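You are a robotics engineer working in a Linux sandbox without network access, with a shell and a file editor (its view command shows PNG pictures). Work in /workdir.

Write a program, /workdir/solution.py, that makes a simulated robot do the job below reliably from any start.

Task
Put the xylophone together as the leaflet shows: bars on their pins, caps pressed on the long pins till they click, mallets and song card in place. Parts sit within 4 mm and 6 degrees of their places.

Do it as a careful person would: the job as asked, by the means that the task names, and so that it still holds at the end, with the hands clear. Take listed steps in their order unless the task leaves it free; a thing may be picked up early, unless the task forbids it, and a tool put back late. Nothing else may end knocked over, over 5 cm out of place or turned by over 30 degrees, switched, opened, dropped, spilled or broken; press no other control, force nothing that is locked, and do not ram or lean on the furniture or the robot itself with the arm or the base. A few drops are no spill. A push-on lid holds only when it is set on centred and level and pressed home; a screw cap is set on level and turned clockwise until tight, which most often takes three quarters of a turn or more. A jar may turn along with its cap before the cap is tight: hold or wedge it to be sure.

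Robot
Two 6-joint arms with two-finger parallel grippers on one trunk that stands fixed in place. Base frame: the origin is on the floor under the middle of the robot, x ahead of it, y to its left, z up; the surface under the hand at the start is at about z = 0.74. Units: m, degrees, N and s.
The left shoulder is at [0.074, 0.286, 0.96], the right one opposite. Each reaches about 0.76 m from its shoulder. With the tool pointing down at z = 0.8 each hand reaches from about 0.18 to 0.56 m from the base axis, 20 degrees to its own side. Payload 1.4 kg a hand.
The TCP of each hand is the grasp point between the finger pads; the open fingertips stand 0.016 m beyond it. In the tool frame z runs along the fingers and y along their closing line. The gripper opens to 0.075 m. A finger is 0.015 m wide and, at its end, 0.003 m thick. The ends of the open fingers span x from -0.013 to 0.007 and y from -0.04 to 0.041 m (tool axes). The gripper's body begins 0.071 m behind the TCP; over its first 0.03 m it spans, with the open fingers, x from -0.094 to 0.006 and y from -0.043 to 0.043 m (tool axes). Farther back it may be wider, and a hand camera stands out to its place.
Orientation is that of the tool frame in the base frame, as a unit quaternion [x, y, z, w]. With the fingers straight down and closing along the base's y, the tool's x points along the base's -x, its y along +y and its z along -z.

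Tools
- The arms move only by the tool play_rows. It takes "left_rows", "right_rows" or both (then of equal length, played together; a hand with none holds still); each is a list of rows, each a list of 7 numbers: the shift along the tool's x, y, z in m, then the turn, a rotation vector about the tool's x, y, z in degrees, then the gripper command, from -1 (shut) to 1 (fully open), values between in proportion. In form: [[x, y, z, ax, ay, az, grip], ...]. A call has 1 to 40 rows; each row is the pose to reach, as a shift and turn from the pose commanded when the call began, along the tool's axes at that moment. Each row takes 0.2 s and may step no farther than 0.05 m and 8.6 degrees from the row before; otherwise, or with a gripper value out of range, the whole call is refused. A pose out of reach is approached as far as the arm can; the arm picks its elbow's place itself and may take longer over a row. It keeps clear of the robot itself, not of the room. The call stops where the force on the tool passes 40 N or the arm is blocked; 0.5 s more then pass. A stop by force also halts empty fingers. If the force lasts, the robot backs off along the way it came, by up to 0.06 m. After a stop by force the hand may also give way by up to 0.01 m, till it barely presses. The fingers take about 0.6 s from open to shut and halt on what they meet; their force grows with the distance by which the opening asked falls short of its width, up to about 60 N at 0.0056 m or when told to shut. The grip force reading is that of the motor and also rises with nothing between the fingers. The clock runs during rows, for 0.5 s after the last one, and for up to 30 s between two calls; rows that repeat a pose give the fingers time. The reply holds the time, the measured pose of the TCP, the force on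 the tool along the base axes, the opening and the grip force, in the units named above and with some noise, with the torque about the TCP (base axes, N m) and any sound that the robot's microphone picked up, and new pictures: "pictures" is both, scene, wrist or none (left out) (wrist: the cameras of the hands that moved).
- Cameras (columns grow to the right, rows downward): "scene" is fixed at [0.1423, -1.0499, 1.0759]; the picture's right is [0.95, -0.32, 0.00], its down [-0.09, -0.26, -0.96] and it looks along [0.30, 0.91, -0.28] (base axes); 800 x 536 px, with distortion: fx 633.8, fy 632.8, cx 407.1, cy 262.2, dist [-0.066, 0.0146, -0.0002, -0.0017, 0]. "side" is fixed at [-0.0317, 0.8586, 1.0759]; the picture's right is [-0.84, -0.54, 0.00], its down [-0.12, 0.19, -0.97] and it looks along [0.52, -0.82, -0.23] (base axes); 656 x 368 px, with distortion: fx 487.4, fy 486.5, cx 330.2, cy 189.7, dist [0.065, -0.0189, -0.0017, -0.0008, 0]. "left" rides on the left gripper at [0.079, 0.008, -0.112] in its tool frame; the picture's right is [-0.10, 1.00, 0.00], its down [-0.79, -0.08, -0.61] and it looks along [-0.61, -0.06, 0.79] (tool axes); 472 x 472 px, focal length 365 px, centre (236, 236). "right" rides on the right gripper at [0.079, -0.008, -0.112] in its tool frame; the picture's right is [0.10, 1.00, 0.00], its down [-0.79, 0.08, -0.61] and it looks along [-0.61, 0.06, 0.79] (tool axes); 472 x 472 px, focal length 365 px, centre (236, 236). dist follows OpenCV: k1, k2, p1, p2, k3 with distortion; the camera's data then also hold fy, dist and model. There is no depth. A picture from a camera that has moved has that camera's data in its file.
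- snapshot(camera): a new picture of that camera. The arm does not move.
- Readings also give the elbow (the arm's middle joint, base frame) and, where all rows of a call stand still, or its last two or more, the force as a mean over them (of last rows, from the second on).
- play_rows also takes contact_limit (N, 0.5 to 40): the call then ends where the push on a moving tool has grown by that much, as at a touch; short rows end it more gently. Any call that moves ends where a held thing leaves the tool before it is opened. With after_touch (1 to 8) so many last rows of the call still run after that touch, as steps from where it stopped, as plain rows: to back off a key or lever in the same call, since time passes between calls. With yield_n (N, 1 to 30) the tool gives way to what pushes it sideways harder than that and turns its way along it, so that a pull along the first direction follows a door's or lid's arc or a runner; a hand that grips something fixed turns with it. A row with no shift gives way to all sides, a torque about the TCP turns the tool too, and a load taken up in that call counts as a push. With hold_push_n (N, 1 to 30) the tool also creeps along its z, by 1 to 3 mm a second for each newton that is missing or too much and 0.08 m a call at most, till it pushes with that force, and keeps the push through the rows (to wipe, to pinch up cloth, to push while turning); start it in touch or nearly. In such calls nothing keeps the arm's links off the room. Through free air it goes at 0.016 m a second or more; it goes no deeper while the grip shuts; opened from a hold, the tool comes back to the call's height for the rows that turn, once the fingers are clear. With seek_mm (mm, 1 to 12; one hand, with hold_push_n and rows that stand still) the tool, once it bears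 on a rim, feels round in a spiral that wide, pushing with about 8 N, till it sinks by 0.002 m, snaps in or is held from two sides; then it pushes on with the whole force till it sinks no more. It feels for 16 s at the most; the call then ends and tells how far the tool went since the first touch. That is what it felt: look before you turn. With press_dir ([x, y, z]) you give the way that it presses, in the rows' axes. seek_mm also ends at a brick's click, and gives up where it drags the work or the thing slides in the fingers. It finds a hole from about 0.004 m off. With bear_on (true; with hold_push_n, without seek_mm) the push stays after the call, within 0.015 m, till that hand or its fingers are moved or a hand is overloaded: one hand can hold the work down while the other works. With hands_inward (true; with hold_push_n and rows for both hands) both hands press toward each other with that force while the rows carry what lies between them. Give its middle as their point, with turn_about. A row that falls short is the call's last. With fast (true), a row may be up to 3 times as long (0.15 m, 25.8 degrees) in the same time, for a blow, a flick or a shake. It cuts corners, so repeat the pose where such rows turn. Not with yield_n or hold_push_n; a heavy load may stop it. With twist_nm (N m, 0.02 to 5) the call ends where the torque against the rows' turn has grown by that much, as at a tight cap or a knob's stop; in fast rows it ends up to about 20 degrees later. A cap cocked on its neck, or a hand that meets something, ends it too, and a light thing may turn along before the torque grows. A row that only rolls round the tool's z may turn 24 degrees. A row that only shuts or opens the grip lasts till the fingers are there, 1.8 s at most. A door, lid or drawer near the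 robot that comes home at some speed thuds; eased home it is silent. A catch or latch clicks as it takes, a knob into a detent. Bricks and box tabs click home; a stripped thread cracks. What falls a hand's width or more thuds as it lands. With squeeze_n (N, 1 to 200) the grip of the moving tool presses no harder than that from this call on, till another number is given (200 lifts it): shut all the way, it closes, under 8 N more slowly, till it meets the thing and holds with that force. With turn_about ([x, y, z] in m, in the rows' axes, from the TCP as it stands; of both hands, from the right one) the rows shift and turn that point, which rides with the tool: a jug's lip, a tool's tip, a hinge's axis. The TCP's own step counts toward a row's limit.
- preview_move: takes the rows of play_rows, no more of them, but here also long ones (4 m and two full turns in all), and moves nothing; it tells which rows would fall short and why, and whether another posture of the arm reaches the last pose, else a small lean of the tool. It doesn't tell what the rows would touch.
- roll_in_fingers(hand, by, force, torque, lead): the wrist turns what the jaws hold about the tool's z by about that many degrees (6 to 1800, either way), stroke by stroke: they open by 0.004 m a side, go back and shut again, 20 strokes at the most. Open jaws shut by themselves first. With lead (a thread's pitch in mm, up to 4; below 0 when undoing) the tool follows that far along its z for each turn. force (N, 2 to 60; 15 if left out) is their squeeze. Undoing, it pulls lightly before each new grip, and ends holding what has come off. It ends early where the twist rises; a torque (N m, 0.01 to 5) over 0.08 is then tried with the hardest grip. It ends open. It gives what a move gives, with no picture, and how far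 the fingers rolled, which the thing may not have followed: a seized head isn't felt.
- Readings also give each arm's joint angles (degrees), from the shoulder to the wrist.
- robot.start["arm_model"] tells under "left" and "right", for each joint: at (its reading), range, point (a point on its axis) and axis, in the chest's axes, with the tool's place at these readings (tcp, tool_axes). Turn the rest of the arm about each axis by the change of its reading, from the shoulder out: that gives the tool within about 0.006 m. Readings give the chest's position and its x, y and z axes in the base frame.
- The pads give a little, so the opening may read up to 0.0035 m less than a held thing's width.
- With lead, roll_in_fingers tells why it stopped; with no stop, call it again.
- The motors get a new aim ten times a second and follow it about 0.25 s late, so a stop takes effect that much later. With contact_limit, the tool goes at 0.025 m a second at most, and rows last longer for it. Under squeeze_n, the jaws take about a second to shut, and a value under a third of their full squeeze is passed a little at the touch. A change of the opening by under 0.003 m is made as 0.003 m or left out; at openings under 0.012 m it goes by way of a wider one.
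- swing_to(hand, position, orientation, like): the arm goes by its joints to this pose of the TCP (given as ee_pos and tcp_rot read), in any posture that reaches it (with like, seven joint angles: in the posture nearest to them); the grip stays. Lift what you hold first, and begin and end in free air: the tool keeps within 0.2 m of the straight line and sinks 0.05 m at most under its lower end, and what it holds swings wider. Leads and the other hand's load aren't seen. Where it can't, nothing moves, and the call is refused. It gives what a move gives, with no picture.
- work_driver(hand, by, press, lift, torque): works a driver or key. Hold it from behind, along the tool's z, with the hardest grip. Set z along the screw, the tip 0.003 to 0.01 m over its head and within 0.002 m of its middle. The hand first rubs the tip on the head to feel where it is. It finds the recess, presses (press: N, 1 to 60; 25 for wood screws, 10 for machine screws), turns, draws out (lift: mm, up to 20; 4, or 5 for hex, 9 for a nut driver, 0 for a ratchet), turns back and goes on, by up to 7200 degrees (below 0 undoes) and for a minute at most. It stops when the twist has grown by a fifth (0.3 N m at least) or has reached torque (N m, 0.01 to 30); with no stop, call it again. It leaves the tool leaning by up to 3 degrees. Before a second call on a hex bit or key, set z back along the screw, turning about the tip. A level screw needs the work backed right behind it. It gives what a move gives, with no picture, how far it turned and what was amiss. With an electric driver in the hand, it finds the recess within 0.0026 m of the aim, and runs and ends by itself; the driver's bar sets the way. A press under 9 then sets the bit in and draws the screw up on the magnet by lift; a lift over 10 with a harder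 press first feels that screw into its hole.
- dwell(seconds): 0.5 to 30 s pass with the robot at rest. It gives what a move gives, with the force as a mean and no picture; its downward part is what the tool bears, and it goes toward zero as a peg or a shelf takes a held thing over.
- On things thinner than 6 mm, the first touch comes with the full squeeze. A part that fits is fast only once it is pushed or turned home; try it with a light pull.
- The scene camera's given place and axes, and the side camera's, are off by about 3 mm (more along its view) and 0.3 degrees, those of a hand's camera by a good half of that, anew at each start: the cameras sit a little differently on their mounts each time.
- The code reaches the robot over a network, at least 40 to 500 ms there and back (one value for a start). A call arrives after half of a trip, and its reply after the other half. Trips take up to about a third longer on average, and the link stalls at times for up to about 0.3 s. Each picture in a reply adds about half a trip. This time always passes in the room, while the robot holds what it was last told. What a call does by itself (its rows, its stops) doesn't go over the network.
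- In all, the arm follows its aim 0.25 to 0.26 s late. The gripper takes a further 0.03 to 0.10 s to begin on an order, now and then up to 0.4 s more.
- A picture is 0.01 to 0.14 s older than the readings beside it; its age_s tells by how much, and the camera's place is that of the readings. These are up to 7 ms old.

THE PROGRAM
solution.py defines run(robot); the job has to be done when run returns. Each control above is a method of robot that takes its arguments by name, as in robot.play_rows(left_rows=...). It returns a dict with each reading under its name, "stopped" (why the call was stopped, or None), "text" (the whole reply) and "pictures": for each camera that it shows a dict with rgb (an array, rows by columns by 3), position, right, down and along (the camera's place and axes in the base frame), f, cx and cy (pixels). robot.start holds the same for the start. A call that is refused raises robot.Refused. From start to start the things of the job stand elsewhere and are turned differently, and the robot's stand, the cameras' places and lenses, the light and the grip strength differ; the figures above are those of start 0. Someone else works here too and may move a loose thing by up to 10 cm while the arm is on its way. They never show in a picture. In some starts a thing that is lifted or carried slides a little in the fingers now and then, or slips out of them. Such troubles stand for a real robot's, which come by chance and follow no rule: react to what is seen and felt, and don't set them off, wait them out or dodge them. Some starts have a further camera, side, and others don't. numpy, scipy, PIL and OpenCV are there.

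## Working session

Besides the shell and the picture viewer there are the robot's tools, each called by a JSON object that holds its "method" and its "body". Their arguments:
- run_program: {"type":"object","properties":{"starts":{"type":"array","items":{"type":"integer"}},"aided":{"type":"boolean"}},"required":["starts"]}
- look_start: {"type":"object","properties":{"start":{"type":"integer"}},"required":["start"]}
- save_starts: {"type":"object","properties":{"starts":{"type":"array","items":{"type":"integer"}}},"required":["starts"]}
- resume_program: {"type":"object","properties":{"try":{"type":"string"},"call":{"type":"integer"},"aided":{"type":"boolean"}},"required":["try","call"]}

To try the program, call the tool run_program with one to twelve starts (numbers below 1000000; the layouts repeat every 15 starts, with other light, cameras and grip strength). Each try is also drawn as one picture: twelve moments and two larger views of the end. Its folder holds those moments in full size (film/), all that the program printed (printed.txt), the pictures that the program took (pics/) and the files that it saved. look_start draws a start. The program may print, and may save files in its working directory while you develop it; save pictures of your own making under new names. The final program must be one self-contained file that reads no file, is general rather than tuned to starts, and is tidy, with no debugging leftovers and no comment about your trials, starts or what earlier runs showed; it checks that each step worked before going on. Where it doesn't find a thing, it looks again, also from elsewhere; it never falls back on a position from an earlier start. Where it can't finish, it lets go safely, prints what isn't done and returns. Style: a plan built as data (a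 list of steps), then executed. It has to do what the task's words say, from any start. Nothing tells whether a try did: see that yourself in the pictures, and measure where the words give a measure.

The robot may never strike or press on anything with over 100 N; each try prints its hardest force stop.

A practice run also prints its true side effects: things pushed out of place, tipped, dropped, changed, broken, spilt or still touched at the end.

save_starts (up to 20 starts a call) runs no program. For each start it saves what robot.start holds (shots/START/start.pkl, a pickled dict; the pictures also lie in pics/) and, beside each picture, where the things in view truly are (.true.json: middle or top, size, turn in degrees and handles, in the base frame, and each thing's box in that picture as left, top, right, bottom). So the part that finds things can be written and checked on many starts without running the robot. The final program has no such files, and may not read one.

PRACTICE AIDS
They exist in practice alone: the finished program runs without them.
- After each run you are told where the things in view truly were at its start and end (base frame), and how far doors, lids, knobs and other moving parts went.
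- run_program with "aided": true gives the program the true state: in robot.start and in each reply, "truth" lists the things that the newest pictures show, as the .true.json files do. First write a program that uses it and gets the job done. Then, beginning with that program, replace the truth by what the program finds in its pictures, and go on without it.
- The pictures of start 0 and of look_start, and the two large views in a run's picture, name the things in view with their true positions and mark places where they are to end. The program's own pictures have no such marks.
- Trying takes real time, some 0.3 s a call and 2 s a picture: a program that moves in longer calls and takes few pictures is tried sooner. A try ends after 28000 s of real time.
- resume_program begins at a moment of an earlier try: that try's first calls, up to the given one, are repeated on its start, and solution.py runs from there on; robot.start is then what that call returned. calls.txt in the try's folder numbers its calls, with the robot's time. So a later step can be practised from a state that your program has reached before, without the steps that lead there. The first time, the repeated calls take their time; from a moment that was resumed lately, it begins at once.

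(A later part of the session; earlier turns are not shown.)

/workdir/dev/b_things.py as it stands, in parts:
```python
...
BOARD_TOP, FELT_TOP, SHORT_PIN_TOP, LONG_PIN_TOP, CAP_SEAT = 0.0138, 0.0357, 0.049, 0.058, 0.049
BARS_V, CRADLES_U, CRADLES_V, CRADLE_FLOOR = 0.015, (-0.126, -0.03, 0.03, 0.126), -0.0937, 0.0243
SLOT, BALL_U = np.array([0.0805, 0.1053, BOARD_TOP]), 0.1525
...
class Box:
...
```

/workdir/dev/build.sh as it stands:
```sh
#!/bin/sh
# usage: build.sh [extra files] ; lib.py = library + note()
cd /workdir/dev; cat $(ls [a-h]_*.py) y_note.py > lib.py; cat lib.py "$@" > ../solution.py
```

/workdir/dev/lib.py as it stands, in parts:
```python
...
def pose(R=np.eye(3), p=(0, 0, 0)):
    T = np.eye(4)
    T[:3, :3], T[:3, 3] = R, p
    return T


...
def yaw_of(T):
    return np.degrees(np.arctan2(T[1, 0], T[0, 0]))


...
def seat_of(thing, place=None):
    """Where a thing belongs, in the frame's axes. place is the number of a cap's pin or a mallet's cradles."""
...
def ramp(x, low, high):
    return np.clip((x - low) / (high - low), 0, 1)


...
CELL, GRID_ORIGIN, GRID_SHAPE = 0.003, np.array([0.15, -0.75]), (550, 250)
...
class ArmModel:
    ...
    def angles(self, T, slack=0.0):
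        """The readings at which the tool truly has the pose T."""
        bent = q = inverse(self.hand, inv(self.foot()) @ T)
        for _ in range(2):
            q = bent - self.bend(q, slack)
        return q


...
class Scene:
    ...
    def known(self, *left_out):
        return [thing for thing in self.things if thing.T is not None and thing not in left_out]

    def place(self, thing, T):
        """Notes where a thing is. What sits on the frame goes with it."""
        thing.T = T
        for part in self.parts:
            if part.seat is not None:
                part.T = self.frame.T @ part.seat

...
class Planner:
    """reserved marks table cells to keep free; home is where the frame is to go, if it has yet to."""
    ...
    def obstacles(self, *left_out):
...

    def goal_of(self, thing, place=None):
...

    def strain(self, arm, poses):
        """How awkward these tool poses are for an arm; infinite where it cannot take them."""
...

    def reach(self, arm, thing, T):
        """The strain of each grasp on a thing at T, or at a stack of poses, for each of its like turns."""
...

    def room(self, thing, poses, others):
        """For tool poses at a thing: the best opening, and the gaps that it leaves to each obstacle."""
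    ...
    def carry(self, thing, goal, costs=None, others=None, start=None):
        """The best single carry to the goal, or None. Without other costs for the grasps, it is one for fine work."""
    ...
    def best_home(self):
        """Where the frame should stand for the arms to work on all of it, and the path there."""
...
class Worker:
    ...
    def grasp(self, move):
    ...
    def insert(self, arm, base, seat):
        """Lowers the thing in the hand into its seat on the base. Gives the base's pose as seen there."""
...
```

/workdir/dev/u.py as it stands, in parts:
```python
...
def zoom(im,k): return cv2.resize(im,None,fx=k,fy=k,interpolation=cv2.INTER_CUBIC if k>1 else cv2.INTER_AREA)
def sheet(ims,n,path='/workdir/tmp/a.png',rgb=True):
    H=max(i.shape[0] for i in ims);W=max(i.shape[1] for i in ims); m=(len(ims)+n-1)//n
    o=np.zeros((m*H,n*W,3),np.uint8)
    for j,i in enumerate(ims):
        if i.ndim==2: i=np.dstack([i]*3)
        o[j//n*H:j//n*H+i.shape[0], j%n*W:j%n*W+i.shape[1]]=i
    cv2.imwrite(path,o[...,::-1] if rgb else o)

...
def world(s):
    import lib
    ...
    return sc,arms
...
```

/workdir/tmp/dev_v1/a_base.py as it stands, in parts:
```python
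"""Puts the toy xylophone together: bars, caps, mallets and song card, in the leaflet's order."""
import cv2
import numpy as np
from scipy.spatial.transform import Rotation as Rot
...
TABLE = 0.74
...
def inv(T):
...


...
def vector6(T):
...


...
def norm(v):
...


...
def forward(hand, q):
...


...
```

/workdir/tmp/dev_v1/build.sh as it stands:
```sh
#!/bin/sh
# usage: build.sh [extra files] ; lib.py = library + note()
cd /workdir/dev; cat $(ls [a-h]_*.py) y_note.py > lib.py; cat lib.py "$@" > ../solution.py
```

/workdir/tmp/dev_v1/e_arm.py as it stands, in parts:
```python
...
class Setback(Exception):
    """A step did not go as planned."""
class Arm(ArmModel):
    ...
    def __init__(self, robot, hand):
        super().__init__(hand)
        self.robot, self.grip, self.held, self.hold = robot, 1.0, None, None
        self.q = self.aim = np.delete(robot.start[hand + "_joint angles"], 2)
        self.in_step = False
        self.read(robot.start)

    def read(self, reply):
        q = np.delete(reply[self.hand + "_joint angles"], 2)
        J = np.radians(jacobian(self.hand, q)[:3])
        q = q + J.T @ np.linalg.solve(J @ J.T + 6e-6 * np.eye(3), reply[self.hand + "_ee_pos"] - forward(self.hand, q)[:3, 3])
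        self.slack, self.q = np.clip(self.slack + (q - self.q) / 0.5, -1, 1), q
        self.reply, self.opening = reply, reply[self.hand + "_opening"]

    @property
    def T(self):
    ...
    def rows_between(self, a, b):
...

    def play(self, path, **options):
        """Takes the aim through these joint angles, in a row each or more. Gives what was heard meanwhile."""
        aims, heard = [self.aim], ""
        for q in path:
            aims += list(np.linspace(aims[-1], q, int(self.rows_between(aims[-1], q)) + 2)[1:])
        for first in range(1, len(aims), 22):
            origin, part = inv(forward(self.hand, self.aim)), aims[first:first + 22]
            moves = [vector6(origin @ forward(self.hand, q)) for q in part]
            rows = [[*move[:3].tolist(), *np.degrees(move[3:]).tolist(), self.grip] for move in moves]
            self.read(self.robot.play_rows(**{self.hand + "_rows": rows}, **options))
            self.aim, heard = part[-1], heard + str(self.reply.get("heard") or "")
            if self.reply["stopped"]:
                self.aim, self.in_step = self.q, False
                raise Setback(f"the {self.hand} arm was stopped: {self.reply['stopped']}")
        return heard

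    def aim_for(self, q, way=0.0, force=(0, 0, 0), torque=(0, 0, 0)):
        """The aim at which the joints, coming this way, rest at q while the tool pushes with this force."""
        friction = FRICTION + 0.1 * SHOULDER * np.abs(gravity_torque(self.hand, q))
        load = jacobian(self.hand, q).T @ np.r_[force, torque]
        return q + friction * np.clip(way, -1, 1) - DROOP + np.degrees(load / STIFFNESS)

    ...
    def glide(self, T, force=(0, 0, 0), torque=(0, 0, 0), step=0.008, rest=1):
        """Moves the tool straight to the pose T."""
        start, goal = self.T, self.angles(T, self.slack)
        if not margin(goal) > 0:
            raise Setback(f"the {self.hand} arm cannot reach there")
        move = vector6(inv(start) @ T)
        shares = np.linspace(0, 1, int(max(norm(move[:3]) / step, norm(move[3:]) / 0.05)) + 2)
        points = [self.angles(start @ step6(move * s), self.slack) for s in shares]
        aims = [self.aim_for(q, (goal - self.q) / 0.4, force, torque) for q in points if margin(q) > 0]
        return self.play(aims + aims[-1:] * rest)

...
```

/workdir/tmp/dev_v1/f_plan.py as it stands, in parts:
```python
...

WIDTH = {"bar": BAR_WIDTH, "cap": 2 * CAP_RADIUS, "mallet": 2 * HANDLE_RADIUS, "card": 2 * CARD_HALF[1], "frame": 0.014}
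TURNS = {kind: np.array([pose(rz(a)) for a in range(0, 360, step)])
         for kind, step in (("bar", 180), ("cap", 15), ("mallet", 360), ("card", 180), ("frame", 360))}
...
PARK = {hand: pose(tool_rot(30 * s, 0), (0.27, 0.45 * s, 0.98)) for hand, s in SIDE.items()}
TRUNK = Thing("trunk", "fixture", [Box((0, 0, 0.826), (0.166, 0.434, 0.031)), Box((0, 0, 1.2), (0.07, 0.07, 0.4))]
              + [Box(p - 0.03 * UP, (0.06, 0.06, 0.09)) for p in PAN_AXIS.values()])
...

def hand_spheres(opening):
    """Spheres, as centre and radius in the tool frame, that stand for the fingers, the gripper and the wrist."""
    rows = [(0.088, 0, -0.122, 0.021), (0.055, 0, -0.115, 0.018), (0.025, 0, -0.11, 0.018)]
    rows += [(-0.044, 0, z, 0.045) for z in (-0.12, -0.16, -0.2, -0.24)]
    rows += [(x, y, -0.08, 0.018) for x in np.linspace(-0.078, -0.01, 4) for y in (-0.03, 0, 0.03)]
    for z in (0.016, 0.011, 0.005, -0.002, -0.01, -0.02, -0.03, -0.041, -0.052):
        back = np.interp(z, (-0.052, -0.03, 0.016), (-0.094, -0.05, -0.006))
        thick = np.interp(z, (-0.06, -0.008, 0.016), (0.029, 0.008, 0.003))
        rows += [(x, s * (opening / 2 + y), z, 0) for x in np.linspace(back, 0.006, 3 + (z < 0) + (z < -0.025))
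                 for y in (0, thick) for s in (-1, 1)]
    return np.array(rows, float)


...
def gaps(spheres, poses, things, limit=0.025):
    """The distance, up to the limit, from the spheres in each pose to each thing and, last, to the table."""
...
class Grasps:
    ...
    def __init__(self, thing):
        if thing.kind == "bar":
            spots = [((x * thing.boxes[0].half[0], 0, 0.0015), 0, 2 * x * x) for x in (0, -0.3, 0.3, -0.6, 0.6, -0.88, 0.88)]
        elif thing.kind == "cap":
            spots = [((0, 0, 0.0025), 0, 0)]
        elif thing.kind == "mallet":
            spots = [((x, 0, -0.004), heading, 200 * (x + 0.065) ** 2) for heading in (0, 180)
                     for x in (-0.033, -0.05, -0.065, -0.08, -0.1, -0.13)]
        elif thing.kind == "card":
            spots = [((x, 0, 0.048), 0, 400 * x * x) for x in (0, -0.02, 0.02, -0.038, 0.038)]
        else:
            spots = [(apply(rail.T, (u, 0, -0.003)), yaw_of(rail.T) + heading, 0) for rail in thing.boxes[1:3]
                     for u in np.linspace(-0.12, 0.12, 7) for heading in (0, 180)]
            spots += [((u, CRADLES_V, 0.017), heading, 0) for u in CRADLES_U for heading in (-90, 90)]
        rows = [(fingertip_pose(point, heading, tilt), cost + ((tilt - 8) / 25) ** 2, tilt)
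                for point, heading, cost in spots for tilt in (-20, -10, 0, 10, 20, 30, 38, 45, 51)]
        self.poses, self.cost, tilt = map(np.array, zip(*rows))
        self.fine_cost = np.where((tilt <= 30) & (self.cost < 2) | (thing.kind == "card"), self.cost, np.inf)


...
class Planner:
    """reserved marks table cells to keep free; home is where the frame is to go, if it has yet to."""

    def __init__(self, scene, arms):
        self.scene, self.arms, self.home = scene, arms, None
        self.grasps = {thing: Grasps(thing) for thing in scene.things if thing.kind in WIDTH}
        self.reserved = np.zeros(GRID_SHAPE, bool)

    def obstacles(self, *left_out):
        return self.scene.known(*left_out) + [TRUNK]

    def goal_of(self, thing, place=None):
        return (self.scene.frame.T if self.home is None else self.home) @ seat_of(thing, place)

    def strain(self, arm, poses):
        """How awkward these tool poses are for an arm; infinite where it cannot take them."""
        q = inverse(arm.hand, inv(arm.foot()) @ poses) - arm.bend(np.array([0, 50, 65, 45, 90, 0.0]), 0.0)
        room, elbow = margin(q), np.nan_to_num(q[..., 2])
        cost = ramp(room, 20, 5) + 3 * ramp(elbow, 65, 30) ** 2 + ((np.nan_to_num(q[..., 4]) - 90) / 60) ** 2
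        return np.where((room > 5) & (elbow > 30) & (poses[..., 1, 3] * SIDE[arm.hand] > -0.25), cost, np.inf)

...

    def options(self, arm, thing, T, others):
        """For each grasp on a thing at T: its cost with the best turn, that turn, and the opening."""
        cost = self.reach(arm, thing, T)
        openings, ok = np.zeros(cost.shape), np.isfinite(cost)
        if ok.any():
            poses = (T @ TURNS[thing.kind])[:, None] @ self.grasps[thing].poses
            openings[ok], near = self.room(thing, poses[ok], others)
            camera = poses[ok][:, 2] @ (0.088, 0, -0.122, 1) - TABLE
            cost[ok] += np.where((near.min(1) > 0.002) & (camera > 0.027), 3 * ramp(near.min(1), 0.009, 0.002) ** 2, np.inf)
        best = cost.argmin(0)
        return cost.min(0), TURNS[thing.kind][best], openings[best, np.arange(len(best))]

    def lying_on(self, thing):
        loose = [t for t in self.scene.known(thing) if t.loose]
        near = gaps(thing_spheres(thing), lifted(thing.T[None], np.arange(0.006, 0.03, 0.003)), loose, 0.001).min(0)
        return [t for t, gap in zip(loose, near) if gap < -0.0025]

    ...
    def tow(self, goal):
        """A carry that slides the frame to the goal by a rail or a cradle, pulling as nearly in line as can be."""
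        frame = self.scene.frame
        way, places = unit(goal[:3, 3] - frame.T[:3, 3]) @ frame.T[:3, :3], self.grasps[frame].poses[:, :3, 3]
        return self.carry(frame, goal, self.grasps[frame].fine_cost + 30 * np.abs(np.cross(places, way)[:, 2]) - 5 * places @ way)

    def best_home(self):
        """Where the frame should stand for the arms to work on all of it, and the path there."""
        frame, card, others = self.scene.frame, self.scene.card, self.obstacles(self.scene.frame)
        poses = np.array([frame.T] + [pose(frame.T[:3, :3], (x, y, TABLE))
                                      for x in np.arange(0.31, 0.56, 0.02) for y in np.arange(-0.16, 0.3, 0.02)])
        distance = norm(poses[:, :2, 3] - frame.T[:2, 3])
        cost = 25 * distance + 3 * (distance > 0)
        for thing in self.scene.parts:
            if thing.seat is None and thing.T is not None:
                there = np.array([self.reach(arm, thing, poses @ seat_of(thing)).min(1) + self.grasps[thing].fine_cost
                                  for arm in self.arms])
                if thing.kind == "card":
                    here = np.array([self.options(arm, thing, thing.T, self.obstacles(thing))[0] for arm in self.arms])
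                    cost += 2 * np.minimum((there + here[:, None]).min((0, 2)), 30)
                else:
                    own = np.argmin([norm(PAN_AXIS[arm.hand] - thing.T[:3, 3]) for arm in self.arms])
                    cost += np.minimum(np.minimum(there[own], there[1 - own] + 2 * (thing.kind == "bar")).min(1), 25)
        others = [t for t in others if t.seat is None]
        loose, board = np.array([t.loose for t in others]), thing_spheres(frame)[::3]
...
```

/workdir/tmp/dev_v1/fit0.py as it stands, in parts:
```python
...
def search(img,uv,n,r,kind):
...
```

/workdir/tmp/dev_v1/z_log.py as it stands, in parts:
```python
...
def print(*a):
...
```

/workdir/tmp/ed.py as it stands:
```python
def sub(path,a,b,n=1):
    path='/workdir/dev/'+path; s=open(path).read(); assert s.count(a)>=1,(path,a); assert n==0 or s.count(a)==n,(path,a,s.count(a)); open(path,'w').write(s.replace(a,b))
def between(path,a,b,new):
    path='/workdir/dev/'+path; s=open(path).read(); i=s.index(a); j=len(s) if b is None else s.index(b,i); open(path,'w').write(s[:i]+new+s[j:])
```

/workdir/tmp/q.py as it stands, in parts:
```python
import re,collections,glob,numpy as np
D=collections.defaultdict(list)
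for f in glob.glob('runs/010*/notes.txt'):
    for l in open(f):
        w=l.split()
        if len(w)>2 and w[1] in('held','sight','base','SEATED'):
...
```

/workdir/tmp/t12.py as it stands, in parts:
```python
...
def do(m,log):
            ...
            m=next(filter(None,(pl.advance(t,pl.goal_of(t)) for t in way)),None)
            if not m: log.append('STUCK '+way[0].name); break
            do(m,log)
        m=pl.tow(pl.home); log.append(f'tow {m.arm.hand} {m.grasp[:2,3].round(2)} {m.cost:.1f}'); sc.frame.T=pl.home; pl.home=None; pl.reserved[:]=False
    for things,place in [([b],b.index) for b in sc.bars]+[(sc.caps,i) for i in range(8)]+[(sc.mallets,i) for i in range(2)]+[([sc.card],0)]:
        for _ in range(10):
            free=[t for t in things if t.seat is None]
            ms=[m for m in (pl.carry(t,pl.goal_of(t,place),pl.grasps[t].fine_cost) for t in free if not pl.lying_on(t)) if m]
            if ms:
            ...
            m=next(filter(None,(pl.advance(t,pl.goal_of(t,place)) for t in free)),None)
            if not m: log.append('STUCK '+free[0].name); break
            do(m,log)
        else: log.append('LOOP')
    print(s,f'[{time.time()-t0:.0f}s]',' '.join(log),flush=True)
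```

```bash
cd /workdir; cat > tmp/e1.py <<'E'
import sys; sys.path.insert(0,'/workdir/tmp')
from ed import *
sub('e_arm.py','''        self.in_step = False
        self.read(robot.start)''','''        self.in_step, self.heard = False, ""
        self.read(robot.start)''')
sub('e_arm.py','''        self.reply, self.opening = reply, reply[self.hand + "_opening"]
''','''        self.reply, self.opening = reply, reply[self.hand + "_opening"]
        self.heard += str(reply.get("heard") or "")
''')
between('e_arm.py','    def play(self','    def aim_for','''    def play(self, path, **options):
        """Takes the aim through these joint angles, in a row each or more."""
        aims = [self.aim]
        for q in path:
            aims += list(np.linspace(aims[-1], q, int(self.rows_between(aims[-1], q)) + 2)[1:])
        for first in range(1, len(aims), 22):
            origin, part = inv(forward(self.hand, self.aim)), aims[first:first + 22]
            moves = [vector6(origin @ forward(self.hand, q)) for q in part]
            rows = [[*move[:3].tolist(), *np.degrees(move[3:]).tolist(), self.grip] for move in moves]
            self.read(self.robot.play_rows(**{self.hand + "_rows": rows}, **options))
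            short = re.search(r"out of reach\\D*(\\d+)", self.reply["text"])
            self.aim = self.q if self.reply["stopped"] else aims[first + int(short[1]) - 2] if short else part[-1]
            if self.reply["stopped"] or short:
                self.in_step = False
                raise Setback(f"the {self.hand} arm was stopped: {self.reply['stopped'] or 'out of reach'}")

''')
sub('e_arm.py','        return self.play(aims + aims[-1:] * rest)','        self.play(aims + aims[-1:] * rest)')
sub('a_base.py','import cv2\n','import re\nfrom contextlib import suppress\n\nimport cv2\n')

sub('f_plan.py','Box((0, 0, 0.826), (0.166, 0.434, 0.031))','Box((0, 0, 0.826), (0.18, 0.45, 0.045))')
sub('f_plan.py','''    """reserved marks table cells to keep free; home is where the frame is to go, if it has yet to."""
''','''    """reserved marks table cells to keep free; home is where the frame is to go, if it has yet to.

    shunned lists the moves that have failed, so that another try goes about it in another way.
    """
''')
sub('f_plan.py','''        self.reserved = np.zeros(GRID_SHAPE, bool)

''','''        self.reserved, self.shunned = np.zeros(GRID_SHAPE, bool), []

''')
sub('f_plan.py','''        return np.where((room > 5) & (elbow > 30)''','''        cost += 2 * ramp(poses[..., 0, 3], 0.28, 0.2) * (poses[..., 2, 3] < 0.85)
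        for T in (T for move in self.shunned if move.arm is arm for T in move.poses[[0, -1]]):
            cost += 0.6 * (norm((poses - T)[..., :3, 3]) < 0.012) * (norm((poses - T)[..., :3, :3]).max(-1) < 0.15)
        return np.where((room > 5) & (elbow > 30)''')
sub('f_plan.py','''        best = cost.argmin(0)
        return cost.min(0), TURNS''','''            if thing.kind == "cap" and T[2, 3] > TABLE + FELT_TOP and T[0, 3] < 0.34:
                cost[ok] += [0 if self.can_press(arm, tool) else np.inf for tool in poses[ok]]
        best = cost.argmin(0)
        return cost.min(0), TURNS''')
sub('f_plan.py','''    def options(self, arm''','''    def can_press(self, arm, T):
        """Whether the aim that presses hard at this tool pose stays off the trunk, as the arm demands."""
        aim = arm.aim_for(arm.angles(T), force=(0, 0, -28))
        return gaps(hand_spheres(WIDTH["cap"]), forward(arm.hand, aim)[None], [TRUNK])[0, 0] > -0.008

    def options(self, arm''')
sub('f_plan.py','def hand_spheres(opening):','@lru_cache(maxsize=32)\ndef hand_spheres(opening):')
sub('a_base.py','from contextlib import suppress\n','from contextlib import suppress\nfrom functools import lru_cache\n')
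sub('f_plan.py','''loose = [t for t in self.scene.known(thing) if t.loose]
        near = gaps(thing''','''loose = [t for t in self.scene.known(thing) if t.loose and not t.lost]
        near = gaps(thing''')
E
python3 tmp/e1.py; cd dev; ./build.sh; cd ..; (python3 tmp/t12.py 0 1 2 3 4 5 6 7 > tmp/o1.txt 2>&1 &  python3 tmp/t12.py 8 9 10 11 12 13 14 > tmp/o2.txt 2>&1; wait); cat tmp/o1.txt tmp/o2.txt | sed -E 's/ (red0|oran1|yell2|gree3|teal4|blue5|purp6|pink7|cap[0-7]):/ /g'
```

```text
0 [12s] home [ 0.56 -0.  ]->[0.37 0.02] (4s) relay(yellow bar l 0.2) relay(mallet 1 r 0.0) relay(pink bar r 0.1) relay(cap 7 r 0.0) relay(cap 8 r 0.0) tow left [-0.04 -0.02] 2.4 l0.1/10 r1.8/20 l1.3/10 r1.3/10 l2.8/10 relay(mallet 2 r 5.1) r2.2/30 l1.5/20 r1.3/0 l0.2/10 l0.3/10 l0.4/20 r0.4/20 r0.2/10 r0.2/10 r0.5/20 r1.0/30 mall0:r0.0/10 mall1:r1.2/0 song0:l1.2/30
1 [8s] home [0.54 0.  ]->[0.37 0.02] (2s) relay(cap 5 r 0.0) tow left [-0.   -0.02] 1.6 l0.5/20 r1.9/20 l1.3/10 relay(mallet 1 r 0.3) r1.3/10 relay(teal bar l 5.9) l1.3/10 r1.3/10 l1.6/20 r1.5/20 l0.2/10 l0.3/10 l0.3/10 r0.5/20 r0.2/10 r0.2/10 l1.6/30 PRESS(cap 1 n9 tilt58 r) r1.9/30 mall0:r0.3/20 mall1:r1.2/30 song0:l1.3/30
2 [13s] home [0.54 0.16]->[0.41 0.16] (4s) relay(cap 5 l 0.0) relay(cap 7 l 0.0) tow left [-0.   -0.02] -0.0 HOOK(red bar n6 tilt50 l) l3.7/30 relay(orange bar r 0.5) l2.5/30 l1.5/10 relay(green bar r 1.1) l2.1/30 l1.8/10 r3.1/20 l1.3/10 r1.4/10 l0.2/10 l0.3/10 l0.3/10 l0.3/10 l0.3/10 l1.0/30 r1.0/20 r0.5/20 mall0:r0.1/10 mall1:r1.3/30 song0:l2.2/30
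3 [11s] home [0.49 0.22]->[0.41 0.2 ] (1s) tow left [-0.08 -0.02] -0.3 l0.2/10 relay(mallet 1 r 1.7) r2.3/30 l1.9/20 l4.1/20 l1.3/10 relay(blue bar r 3.9) l1.7/20 HOOK(purple bar n7 tilt50 l) relay(purple bar l 4.0) l1.3/10 l1.5/0 l0.3/10 l0.3/10 l0.6/10 l0.6/20 l1.4/30 relay(cap 1 r 0.0) l0.2/10 relay(cap 6 r 0.0) l0.2/10 relay(cap 8 r 0.8) l0.4/10 mall0:l0.1/10 mall1:r0.1/10 song0:l0.4/20
4 [12s] home [0.51 0.25]->[0.41 0.24] (4s) relay(cap 7 l 0.2) tow left [ 0.12 -0.01] 0.3 l0.8/20 l1.7/20 l1.3/10 l2.7/10 l2.7/30 relay(mallet 2 r 2.2) r2.6/30 l1.7/20 relay(pink bar r 3.8) l1.6/10 l0.7/20 l0.3/10 l0.2/10 l0.2/10 l0.6/10 r1.0/30 l1.0/20 l3.3/20 mall0:l0.0/10 mall1:l0.1/10 STUCK song card
5 [10s] home [0.52 0.06]->[0.37 0.04] (2s) relay(cap 6 r 0.0) relay(cap 8 l 0.0) tow left [-0.   -0.02] 0.4 l0.0/10 r3.7/30 l1.3/10 r1.3/10 l1.6/20 HOOK(blue bar n5 tilt43 r) r2.5/30 l1.5/20 r1.3/10 l0.2/10 l0.3/10 l0.3/10 r0.5/20 r0.2/10 r0.4/20 l1.1/30 r3.1/30 mall0:r0.1/10 relay(mallet 1 r 1.6) mall1:r0.1/10 song0:l1.3/30
6 [12s] home [0.55 0.2 ]->[0.43 0.22] (4s) relay(cap 8 l 0.0) tow left [-0.   -0.02] -0.0 relay(red bar l 3.8) l0.0/10 l2.5/30 l1.7/20 l4.9/30 l1.6/10 HOOK(blue bar n4 tilt43 r) relay(blue bar r 5.9) l1.3/0 l1.3/10 r2.7/30 l0.2/10 l0.3/10 l0.3/10 l0.3/10 l0.5/20 l1.3/30 r1.7/30 r1.3/30 mall0:r0.3/20 relay(mallet 1 r 0.9) mall1:l0.0/10 song0:l3.6/45
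7 [14s] home [0.53 0.08]->[0.39 0.08] (3s) relay(cap 7 l 0.0) relay(cap 8 l 0.0) tow left [-0.   -0.02] 0.4 l0.0/10 r5.0/20 l1.5/20 relay(green bar r 1.8) r1.8/20 PRESS(teal bar n9 tilt50 l) relay(teal bar l 2.7) l1.3/10 relay(blue bar r 5.1) r1.3/10 l1.3/10 relay(mallet 1 r 0.0) r1.2/10 l0.2/10 l0.3/10 l0.3/10 l0.3/10 l0.4/10 r0.5/20 r1.7/10 relay(cap 2 l 3.2) l0.6/20 mall0:r0.0/10 mall1:r0.3/20 song0:l0.9/20
8 [10s] home [0.53 0.09]->[0.37 0.06] (2s) relay(pink bar r 0.5) relay(cap 8 r 0.0) tow left [-0.   -0.02] 0.2 l0.2/20 relay(mallet 2 r 5.5) r2.7/30 l1.3/10 r1.5/10 l3.9/30 relay(mallet 1 r 0.0) r1.4/10 l1.3/10 r1.3/10 l0.2/10 l0.3/10 l0.3/10 l0.3/10 r0.5/20 r0.2/10 r0.2/10 relay(cap 7 r 1.6) r0.2/10 mall0:r0.0/10 mall1:l1.3/0 song0:l0.7/20
9 [12s] home [0.55 0.13]->[0.45 0.12] (3s) relay(green bar r 0.3) relay(cap 2 l 0.0) tow left [ 0.03 -0.1 ] -0.0 l0.0/10 relay(mallet 2 r 5.5) relay(orange bar r 4.1) l2.5/0 l1.3/10 l3.2/20 PRESS(teal bar n9 tilt65 l) HOOK(teal bar n7 tilt50 l) l4.5/30 relay(mallet 1 r 0.2) r2.2/20 l1.8/10 r2.0/20 l0.2/10 l0.3/10 l0.3/10 l0.4/10 r2.2/30 r1.4/30 relay(cap 1 l 2.2) l0.5/20 PRESS(cap 8 n9 tilt65 r) relay(cap 8 r 2.6) r0.4/20 mall0:r0.0/10 mall1:l0.0/10 song0:l4.4/45
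10 [10s] home [0.53 0.13]->[0.39 0.1 ] (3s) relay(cap 7 r 0.0) relay(cap 8 r 0.0) tow left [ 0.03 -0.09] -0.1 HOOK(red bar n5 tilt50 l) relay(red bar l 2.5) l0.0/10 relay(orange bar r 2.2) l2.5/10 relay(yellow bar l 4.2) l1.2/10 r2.2/20 l1.3/10 r2.2/20 l1.6/10 r1.5/0 l0.2/10 l0.3/10 l0.4/20 l1.0/20 r0.8/20 r0.5/20 r0.2/10 r1.0/30 mall0:r0.0/10 mall1:r3.1/10 song0:l1.8/30
11 [11s] home [0.36 0.04]->[0.36 0.04] (1s) STUCK red bar HOOK(orange bar n7 tilt50 r) r3.7/30 HOOK(yellow bar n5 tilt32 l) l1.7/20 relay(mallet 1 r 0.3) r1.3/10 l1.3/0 r1.6/20 l2.3/30 r2.7/30 l1.7/10 r0.8/10 r0.2/10 r0.4/10 l0.5/20 l1.4/30 l4.1/30 relay(cap 8 r 3.1) l0.5/20 mall0:r0.0/10 mall1:r0.3/0 song0:l0.9/30
12 [12s] home [0.55 0.15]->[0.39 0.12] (3s) relay(cap 5 l 0.0) relay(cap 7 l 0.0) tow left [ 0.03 -0.09] -0.0 l0.3/20 relay(cap 3 r 0.8) HOOK(mallet 1 n5 tilt43 r) relay(mallet 1 r 2.7) relay(orange bar r 2.0) l2.5/10 l1.5/20 r2.9/30 l1.3/10 r2.1/20 l1.3/10 r1.5/20 l0.2/10 l0.3/10 l0.3/10 l0.3/10 l0.5/20 r0.6/20 r0.6/20 relay(cap 6 r 3.7) r0.2/10 mall0:r0.0/10 mall1:r0.8/20 song0:l0.8/20
13 [13s] home [ 0.54 -0.01]->[ 0.37 -0.  ] (4s) relay(cap 5 r 0.0) relay(cap 7 l 0.0) relay(cap 8 l 0.0) tow left [-0.   -0.02] 1.4 l0.3/20 relay(mallet 2 r 0.5) r1.5/20 l1.5/10 relay(mallet 1 r 1.0) r1.3/10 l1.3/10 r1.4/10 l1.8/20 r1.2/10 l0.2/10 l0.3/10 l0.5/20 r0.2/10 r0.2/10 r0.2/10 r0.2/10 l1.5/30 mall0:r0.1/10 mall1:r0.4/10 song0:l1.6/30
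14 [12s] home [ 0.54 -0.  ]->[ 0.37 -0.  ] (3s) relay(pink bar r 0.0) relay(cap 7 l 0.0) tow left [-0.   -0.02] 1.2 l0.3/20 relay(mallet 2 r 5.7) relay(orange bar r 4.9) l1.3/10 l1.5/20 relay(green bar r 5.0) r1.3/10 l1.8/20 r1.3/10 l1.7/20 r1.2/10 l0.2/10 l0.3/10 l0.3/10 r0.5/20 r0.2/10 r0.2/10 relay(cap 5 l 4.6) l0.8/20 PRESS(cap 8 n9 tilt65 r) relay(cap 8 r 2.3) r0.3/10 mall0:r0.1/10 mall1:r0.4/0 song0:l1.2/30
```

```bash
cd /workdir; cat > tmp/q.py <<'E'
import sys,time; sys.path.insert(0,'/workdir/dev')
from u import *; from lib import *
import lib
sc,arms=world(4); pl=Planner(sc,arms); card=sc.card
print(card.T[:3,3],yaw_of(card.T), sc.frame.T[:3,3], yaw_of(sc.frame.T))
path=pl.best_home(); print(path[-1][:3,3]); sc.frame.T=path[-1]
for t in sc.parts[:-1]:
    t.seat=seat_of(t)
sc.place(sc.frame,path[-1])
g=pl.goal_of(card); o=pl.obstacles(card)
for a in arms:
    c1=pl.options(a,card,card.T,o)[0]; c2=pl.options(a,card,g,o)[0]
    print(a.hand,c1.reshape(5,9).round(1),c2.reshape(5,9).round(1),sep='\n')
a=arms[0]
for turn in TURNS['card']:
    P=g@turn@pl.grasps[card].poses; ok=np.isfinite(pl.strain(a,P)); op,near=pl.room(card,P,o)
    for k in np.flatnonzero(ok&(near.min(1)<.002)): print(k//9,k%9,([t.name for t in o]+['table'])[near[k].argmin()],round(near[k].min()*1e3,1),end='; ')
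    print()
E
python3 tmp/q.py
```

```text
[0.558  0.6807 0.7459] 175.60584221204545 [0.5141 0.2484 0.74  ] 179.5836795248573
[0.41 0.24 0.74]
left
[[inf inf inf inf inf inf inf inf 1.8]
 [inf inf inf inf inf inf inf 2.5 0.9]
 [inf inf inf inf inf inf inf inf inf]
 [inf inf inf inf inf inf inf 1.3 0.6]
 [inf inf inf inf inf inf inf inf inf]]
[[0.1 0.  0.  0.  0.  inf inf inf inf]
 [0.  0.  0.  0.  0.  inf inf inf inf]
 [0.3 0.  0.  0.  0.  0.2 inf inf inf]
 [0.  0.  0.  0.  0.  inf inf inf inf]
 [0.5 0.  0.  0.  0.  0.1 0.1 0.1 0.4]]
right
[[inf inf inf inf inf inf inf inf inf]
 [inf inf inf inf inf inf inf inf inf]
 [inf inf inf inf inf inf inf inf inf]
 [inf inf inf inf inf inf inf inf inf]
 [inf inf inf inf inf inf inf inf inf]]
[[0.8 0.9 inf 0.8 0.1 inf inf inf inf]
 [1.  inf 2.2 0.3 0.1 inf inf inf inf]
 [0.9 0.8 0.9 1.8 0.3 0.3 inf inf inf]
 [inf inf 0.9 0.1 0.1 inf inf inf inf]
 [inf 1.9 0.8 inf 0.6 0.2 0.3 0.4 0.7]]

0 5 trunk -9.4; 0 6 trunk -22.6; 0 7 trunk -27.8; 0 8 trunk -30.6; 1 5 trunk -11.7; 1 6 trunk -31.9; 1 7 trunk -47.8; 1 8 trunk -50.6; 2 6 trunk -2.6; 2 7 trunk -7.8; 2 8 trunk -10.6; 3 5 trunk -11.7; 3 6 trunk -31.9; 3 7 trunk -50.6; 3 8 trunk -64.9; 
```

```bash
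cd /workdir; cat > tmp/q.py <<'E'
import sys,time; sys.path.insert(0,'/workdir/dev')
from u import *; from lib import *
import lib
sc,arms=world(4); pl=Planner(sc,arms); card=sc.card
fixed=[t for t in pl.obstacles(sc.frame,card) if not t.loose]
for y in (.22,.26,.30):
  for x in (.41,.43,.45,.47):
    T=pose(sc.frame.T[:3,:3],(x,y,TABLE)); out=[]
    for t in [sc.bars[0],sc.bars[7],sc.caps[0],sc.caps[1],sc.caps[7],*sc.mallets]:
        out.append(min((pl.reach(a,t,T@seat_of(t)).min(0)+pl.grasps[t].fine_cost).min() for a in arms))
    t=sc.caps[0]; out.append(min((pl.reach(a,t,T@seat_of(t)).min(0)+pl.grasps[t].cost).min() for a in arms))
    m=pl.carry(card,T@seat_of(card),None,fixed)
    print(x,y,np.round(out,1),m and round(m.cost,1))
E
python3 tmp/q.py
```

```text
0.41 0.22 [0.7 0.3 0.2 0.  0.3 0.  0.  0.2] None
0.43 0.22 [2.6 0.  0.4 0.2 0.  0.  0.  0.4] None
0.45 0.22 [inf 0.  0.8 0.2 0.  0.  0.1 0.8] 5.0
0.47 0.22 [inf 0.  0.9 0.4 0.  0.  0.2 0.9] 4.3
0.41 0.26 [0.5 0.3 0.2 0.  0.3 0.  0.  0.2] None
0.43 0.26 [2.5 0.  0.3 0.1 0.  0.  0.  0.3] None
0.45 0.26 [inf 0.  0.8 0.2 0.  0.  0.1 0.8] 4.9
0.47 0.26 [inf 0.  0.8 0.3 0.  0.  0.2 0.8] 4.2
0.41 0.3 [0.4 0.3 0.2 0.  0.3 0.  0.  0.2] None
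0.43 0.3 [2.6 0.  0.2 0.  0.  0.  0.  0.2] None
0.45 0.3 [inf 0.  0.7 0.2 0.  0.  0.1 0.7] 5.0
0.47 0.3 [inf 0.  0.8 0.2 0.  0.  0.2 0.8] 4.3
```

```bash
cd /workdir; cat > tmp/e1.py <<'E'
import sys; sys.path.insert(0,'/workdir/tmp')
from ed import *
sub('f_plan.py','''            if thing.seat is None and thing.T is not None:
                there''','''            if thing.seat is None and thing.T is not None:
                cost += 15 * ramp((poses @ seat_of(thing))[:, 0, 3], 0.26, 0.22) * (thing.kind != "mallet")
                there''')
sub('f_plan.py','''for u in CRADLES_U for heading in (-90, 90)]
''','''for u in CRADLES_U for heading in (-90, 90)]
            spots += [(SLOT + (u, 0, 0.003), heading, 1) for u in (-0.025, 0.025) for heading in (0, 180)]
''')
sub('f_plan.py','"frame": 0.014}','"frame": 0.016}')
sub('f_plan.py','''        return self.carry(frame, goal, self.grasps[frame].fine_cost + 30 * np.abs(np.cross(places, way)[:, 2]) - 5 * places @ way)''',
'''        costs = self.grasps[frame].fine_cost + 30 * np.abs(np.cross(places, way)[:, 2]) - 5 * places @ way
        others = self.obstacles(frame)
        _, near = self.room(frame, frame.T @ self.grasps[frame].poses, others)
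        return self.carry(frame, goal, np.where(near.min(1) > 0.002, costs, np.inf), [t for t in others if t.seat is None])''')
sub('f_plan.py','''by a rail or a cradle, pulling''','''by a rail, a cradle or the slot, pulling''')
s=open('/workdir/tmp/t12.py').read()
s=s.replace('''            if not m: log.append('STUCK '+free[0].name); break
            do(m,log)
        else''','''            if not m:
                path=pl.best_home()
                if len(path)>1:
                    m=pl.tow(path[-1]); log.append(f'RETOW {path[-1][:2,3].round(2)} {m.arm.hand} {m.grasp[:2,3].round(2)} {m.cost:.1f} {m.openings}'); sc.place(sc.frame,path[-1]); continue
                log.append('STUCK '+free[0].name); break
            do(m,log)
        else''')
open('/workdir/tmp/t12.py','w').write(s)
E
python3 tmp/e1.py; cd dev; ./build.sh; cd ..; (python3 tmp/t12.py 4 3 > tmp/o1.txt 2>&1 &  python3 tmp/t12.py 11 0 > tmp/o2.txt 2>&1; wait); cat tmp/o1.txt tmp/o2.txt | sed -E 's/ (red0|oran1|yell2|gree3|teal4|blue5|purp6|pink7|cap[0-7]):/ /g'
```

```text
4 [11s] home [0.51 0.25]->[0.41 0.24] (3s) relay(cap 7 l 0.2) tow left [ 0.12 -0.01] 0.3 l0.8/20 l1.7/20 l1.3/10 l2.7/10 l2.7/30 relay(mallet 2 r 2.2) r2.6/30 l1.7/20 relay(pink bar r 3.8) l1.6/10 l0.7/20 l0.3/10 l0.2/10 l0.2/10 l0.6/10 r1.0/30 l1.0/20 l3.3/20 mall0:l0.0/10 mall1:l0.1/10 RETOW [0.45 0.24] left [0.06 0.11] 4.4 (np.float64(0.04), np.float64(0.04)) song0:l4.9/51
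3 [11s] home [0.49 0.22]->[0.41 0.2 ] (2s) tow left [-0.08 -0.02] -0.3 l0.2/10 relay(mallet 1 r 1.7) r2.3/30 l1.9/20 l4.1/20 l1.3/10 relay(blue bar r 3.9) l1.7/20 HOOK(purple bar n7 tilt50 l) relay(purple bar l 4.0) l1.3/10 l1.5/0 l0.3/10 l0.3/10 l0.6/10 l0.6/20 l1.4/30 relay(cap 1 r 0.0) l0.2/10 relay(cap 6 r 0.0) l0.2/10 relay(cap 8 r 0.8) l0.4/10 mall0:l0.1/10 mall1:r0.1/10 song0:l0.4/20
11 [10s] home [0.36 0.04]->[0.41 0.08] (2s) HOOK(yellow bar n5 tilt32 l) relay(yellow bar l 0.4) tow left [0.08 0.05] -0.4 l0.6/20 HOOK(orange bar n7 tilt50 r) r4.3/30 l1.3/10 relay(mallet 1 r 0.3) r1.5/20 l1.3/0 r2.5/30 l2.3/30 relay(pink bar r 0.9) l3.2/30 l0.5/10 r0.5/20 r0.5/20 l0.5/20 l1.4/30 r2.0/30 l4.3/30 relay(cap 8 r 3.1) l1.2/20 mall0:r0.3/20 mall1:r0.3/10 song0:l0.9/30
0 [12s] home [ 0.56 -0.  ]->[0.37 0.02] (4s) relay(yellow bar l 0.2) relay(mallet 1 r 0.0) relay(pink bar r 0.1) relay(cap 7 r 0.0) relay(cap 8 r 0.0) tow left [-0.04 -0.02] 2.4 l0.1/10 r1.8/20 l1.3/10 r1.3/10 l2.8/10 relay(mallet 2 r 5.1) r2.2/30 l1.5/20 r1.3/0 l0.2/10 l0.3/10 l0.4/20 r0.4/20 r0.2/10 r0.2/10 r0.5/20 r1.0/30 mall0:r0.0/10 mall1:r1.2/0 song0:l1.2/30
```

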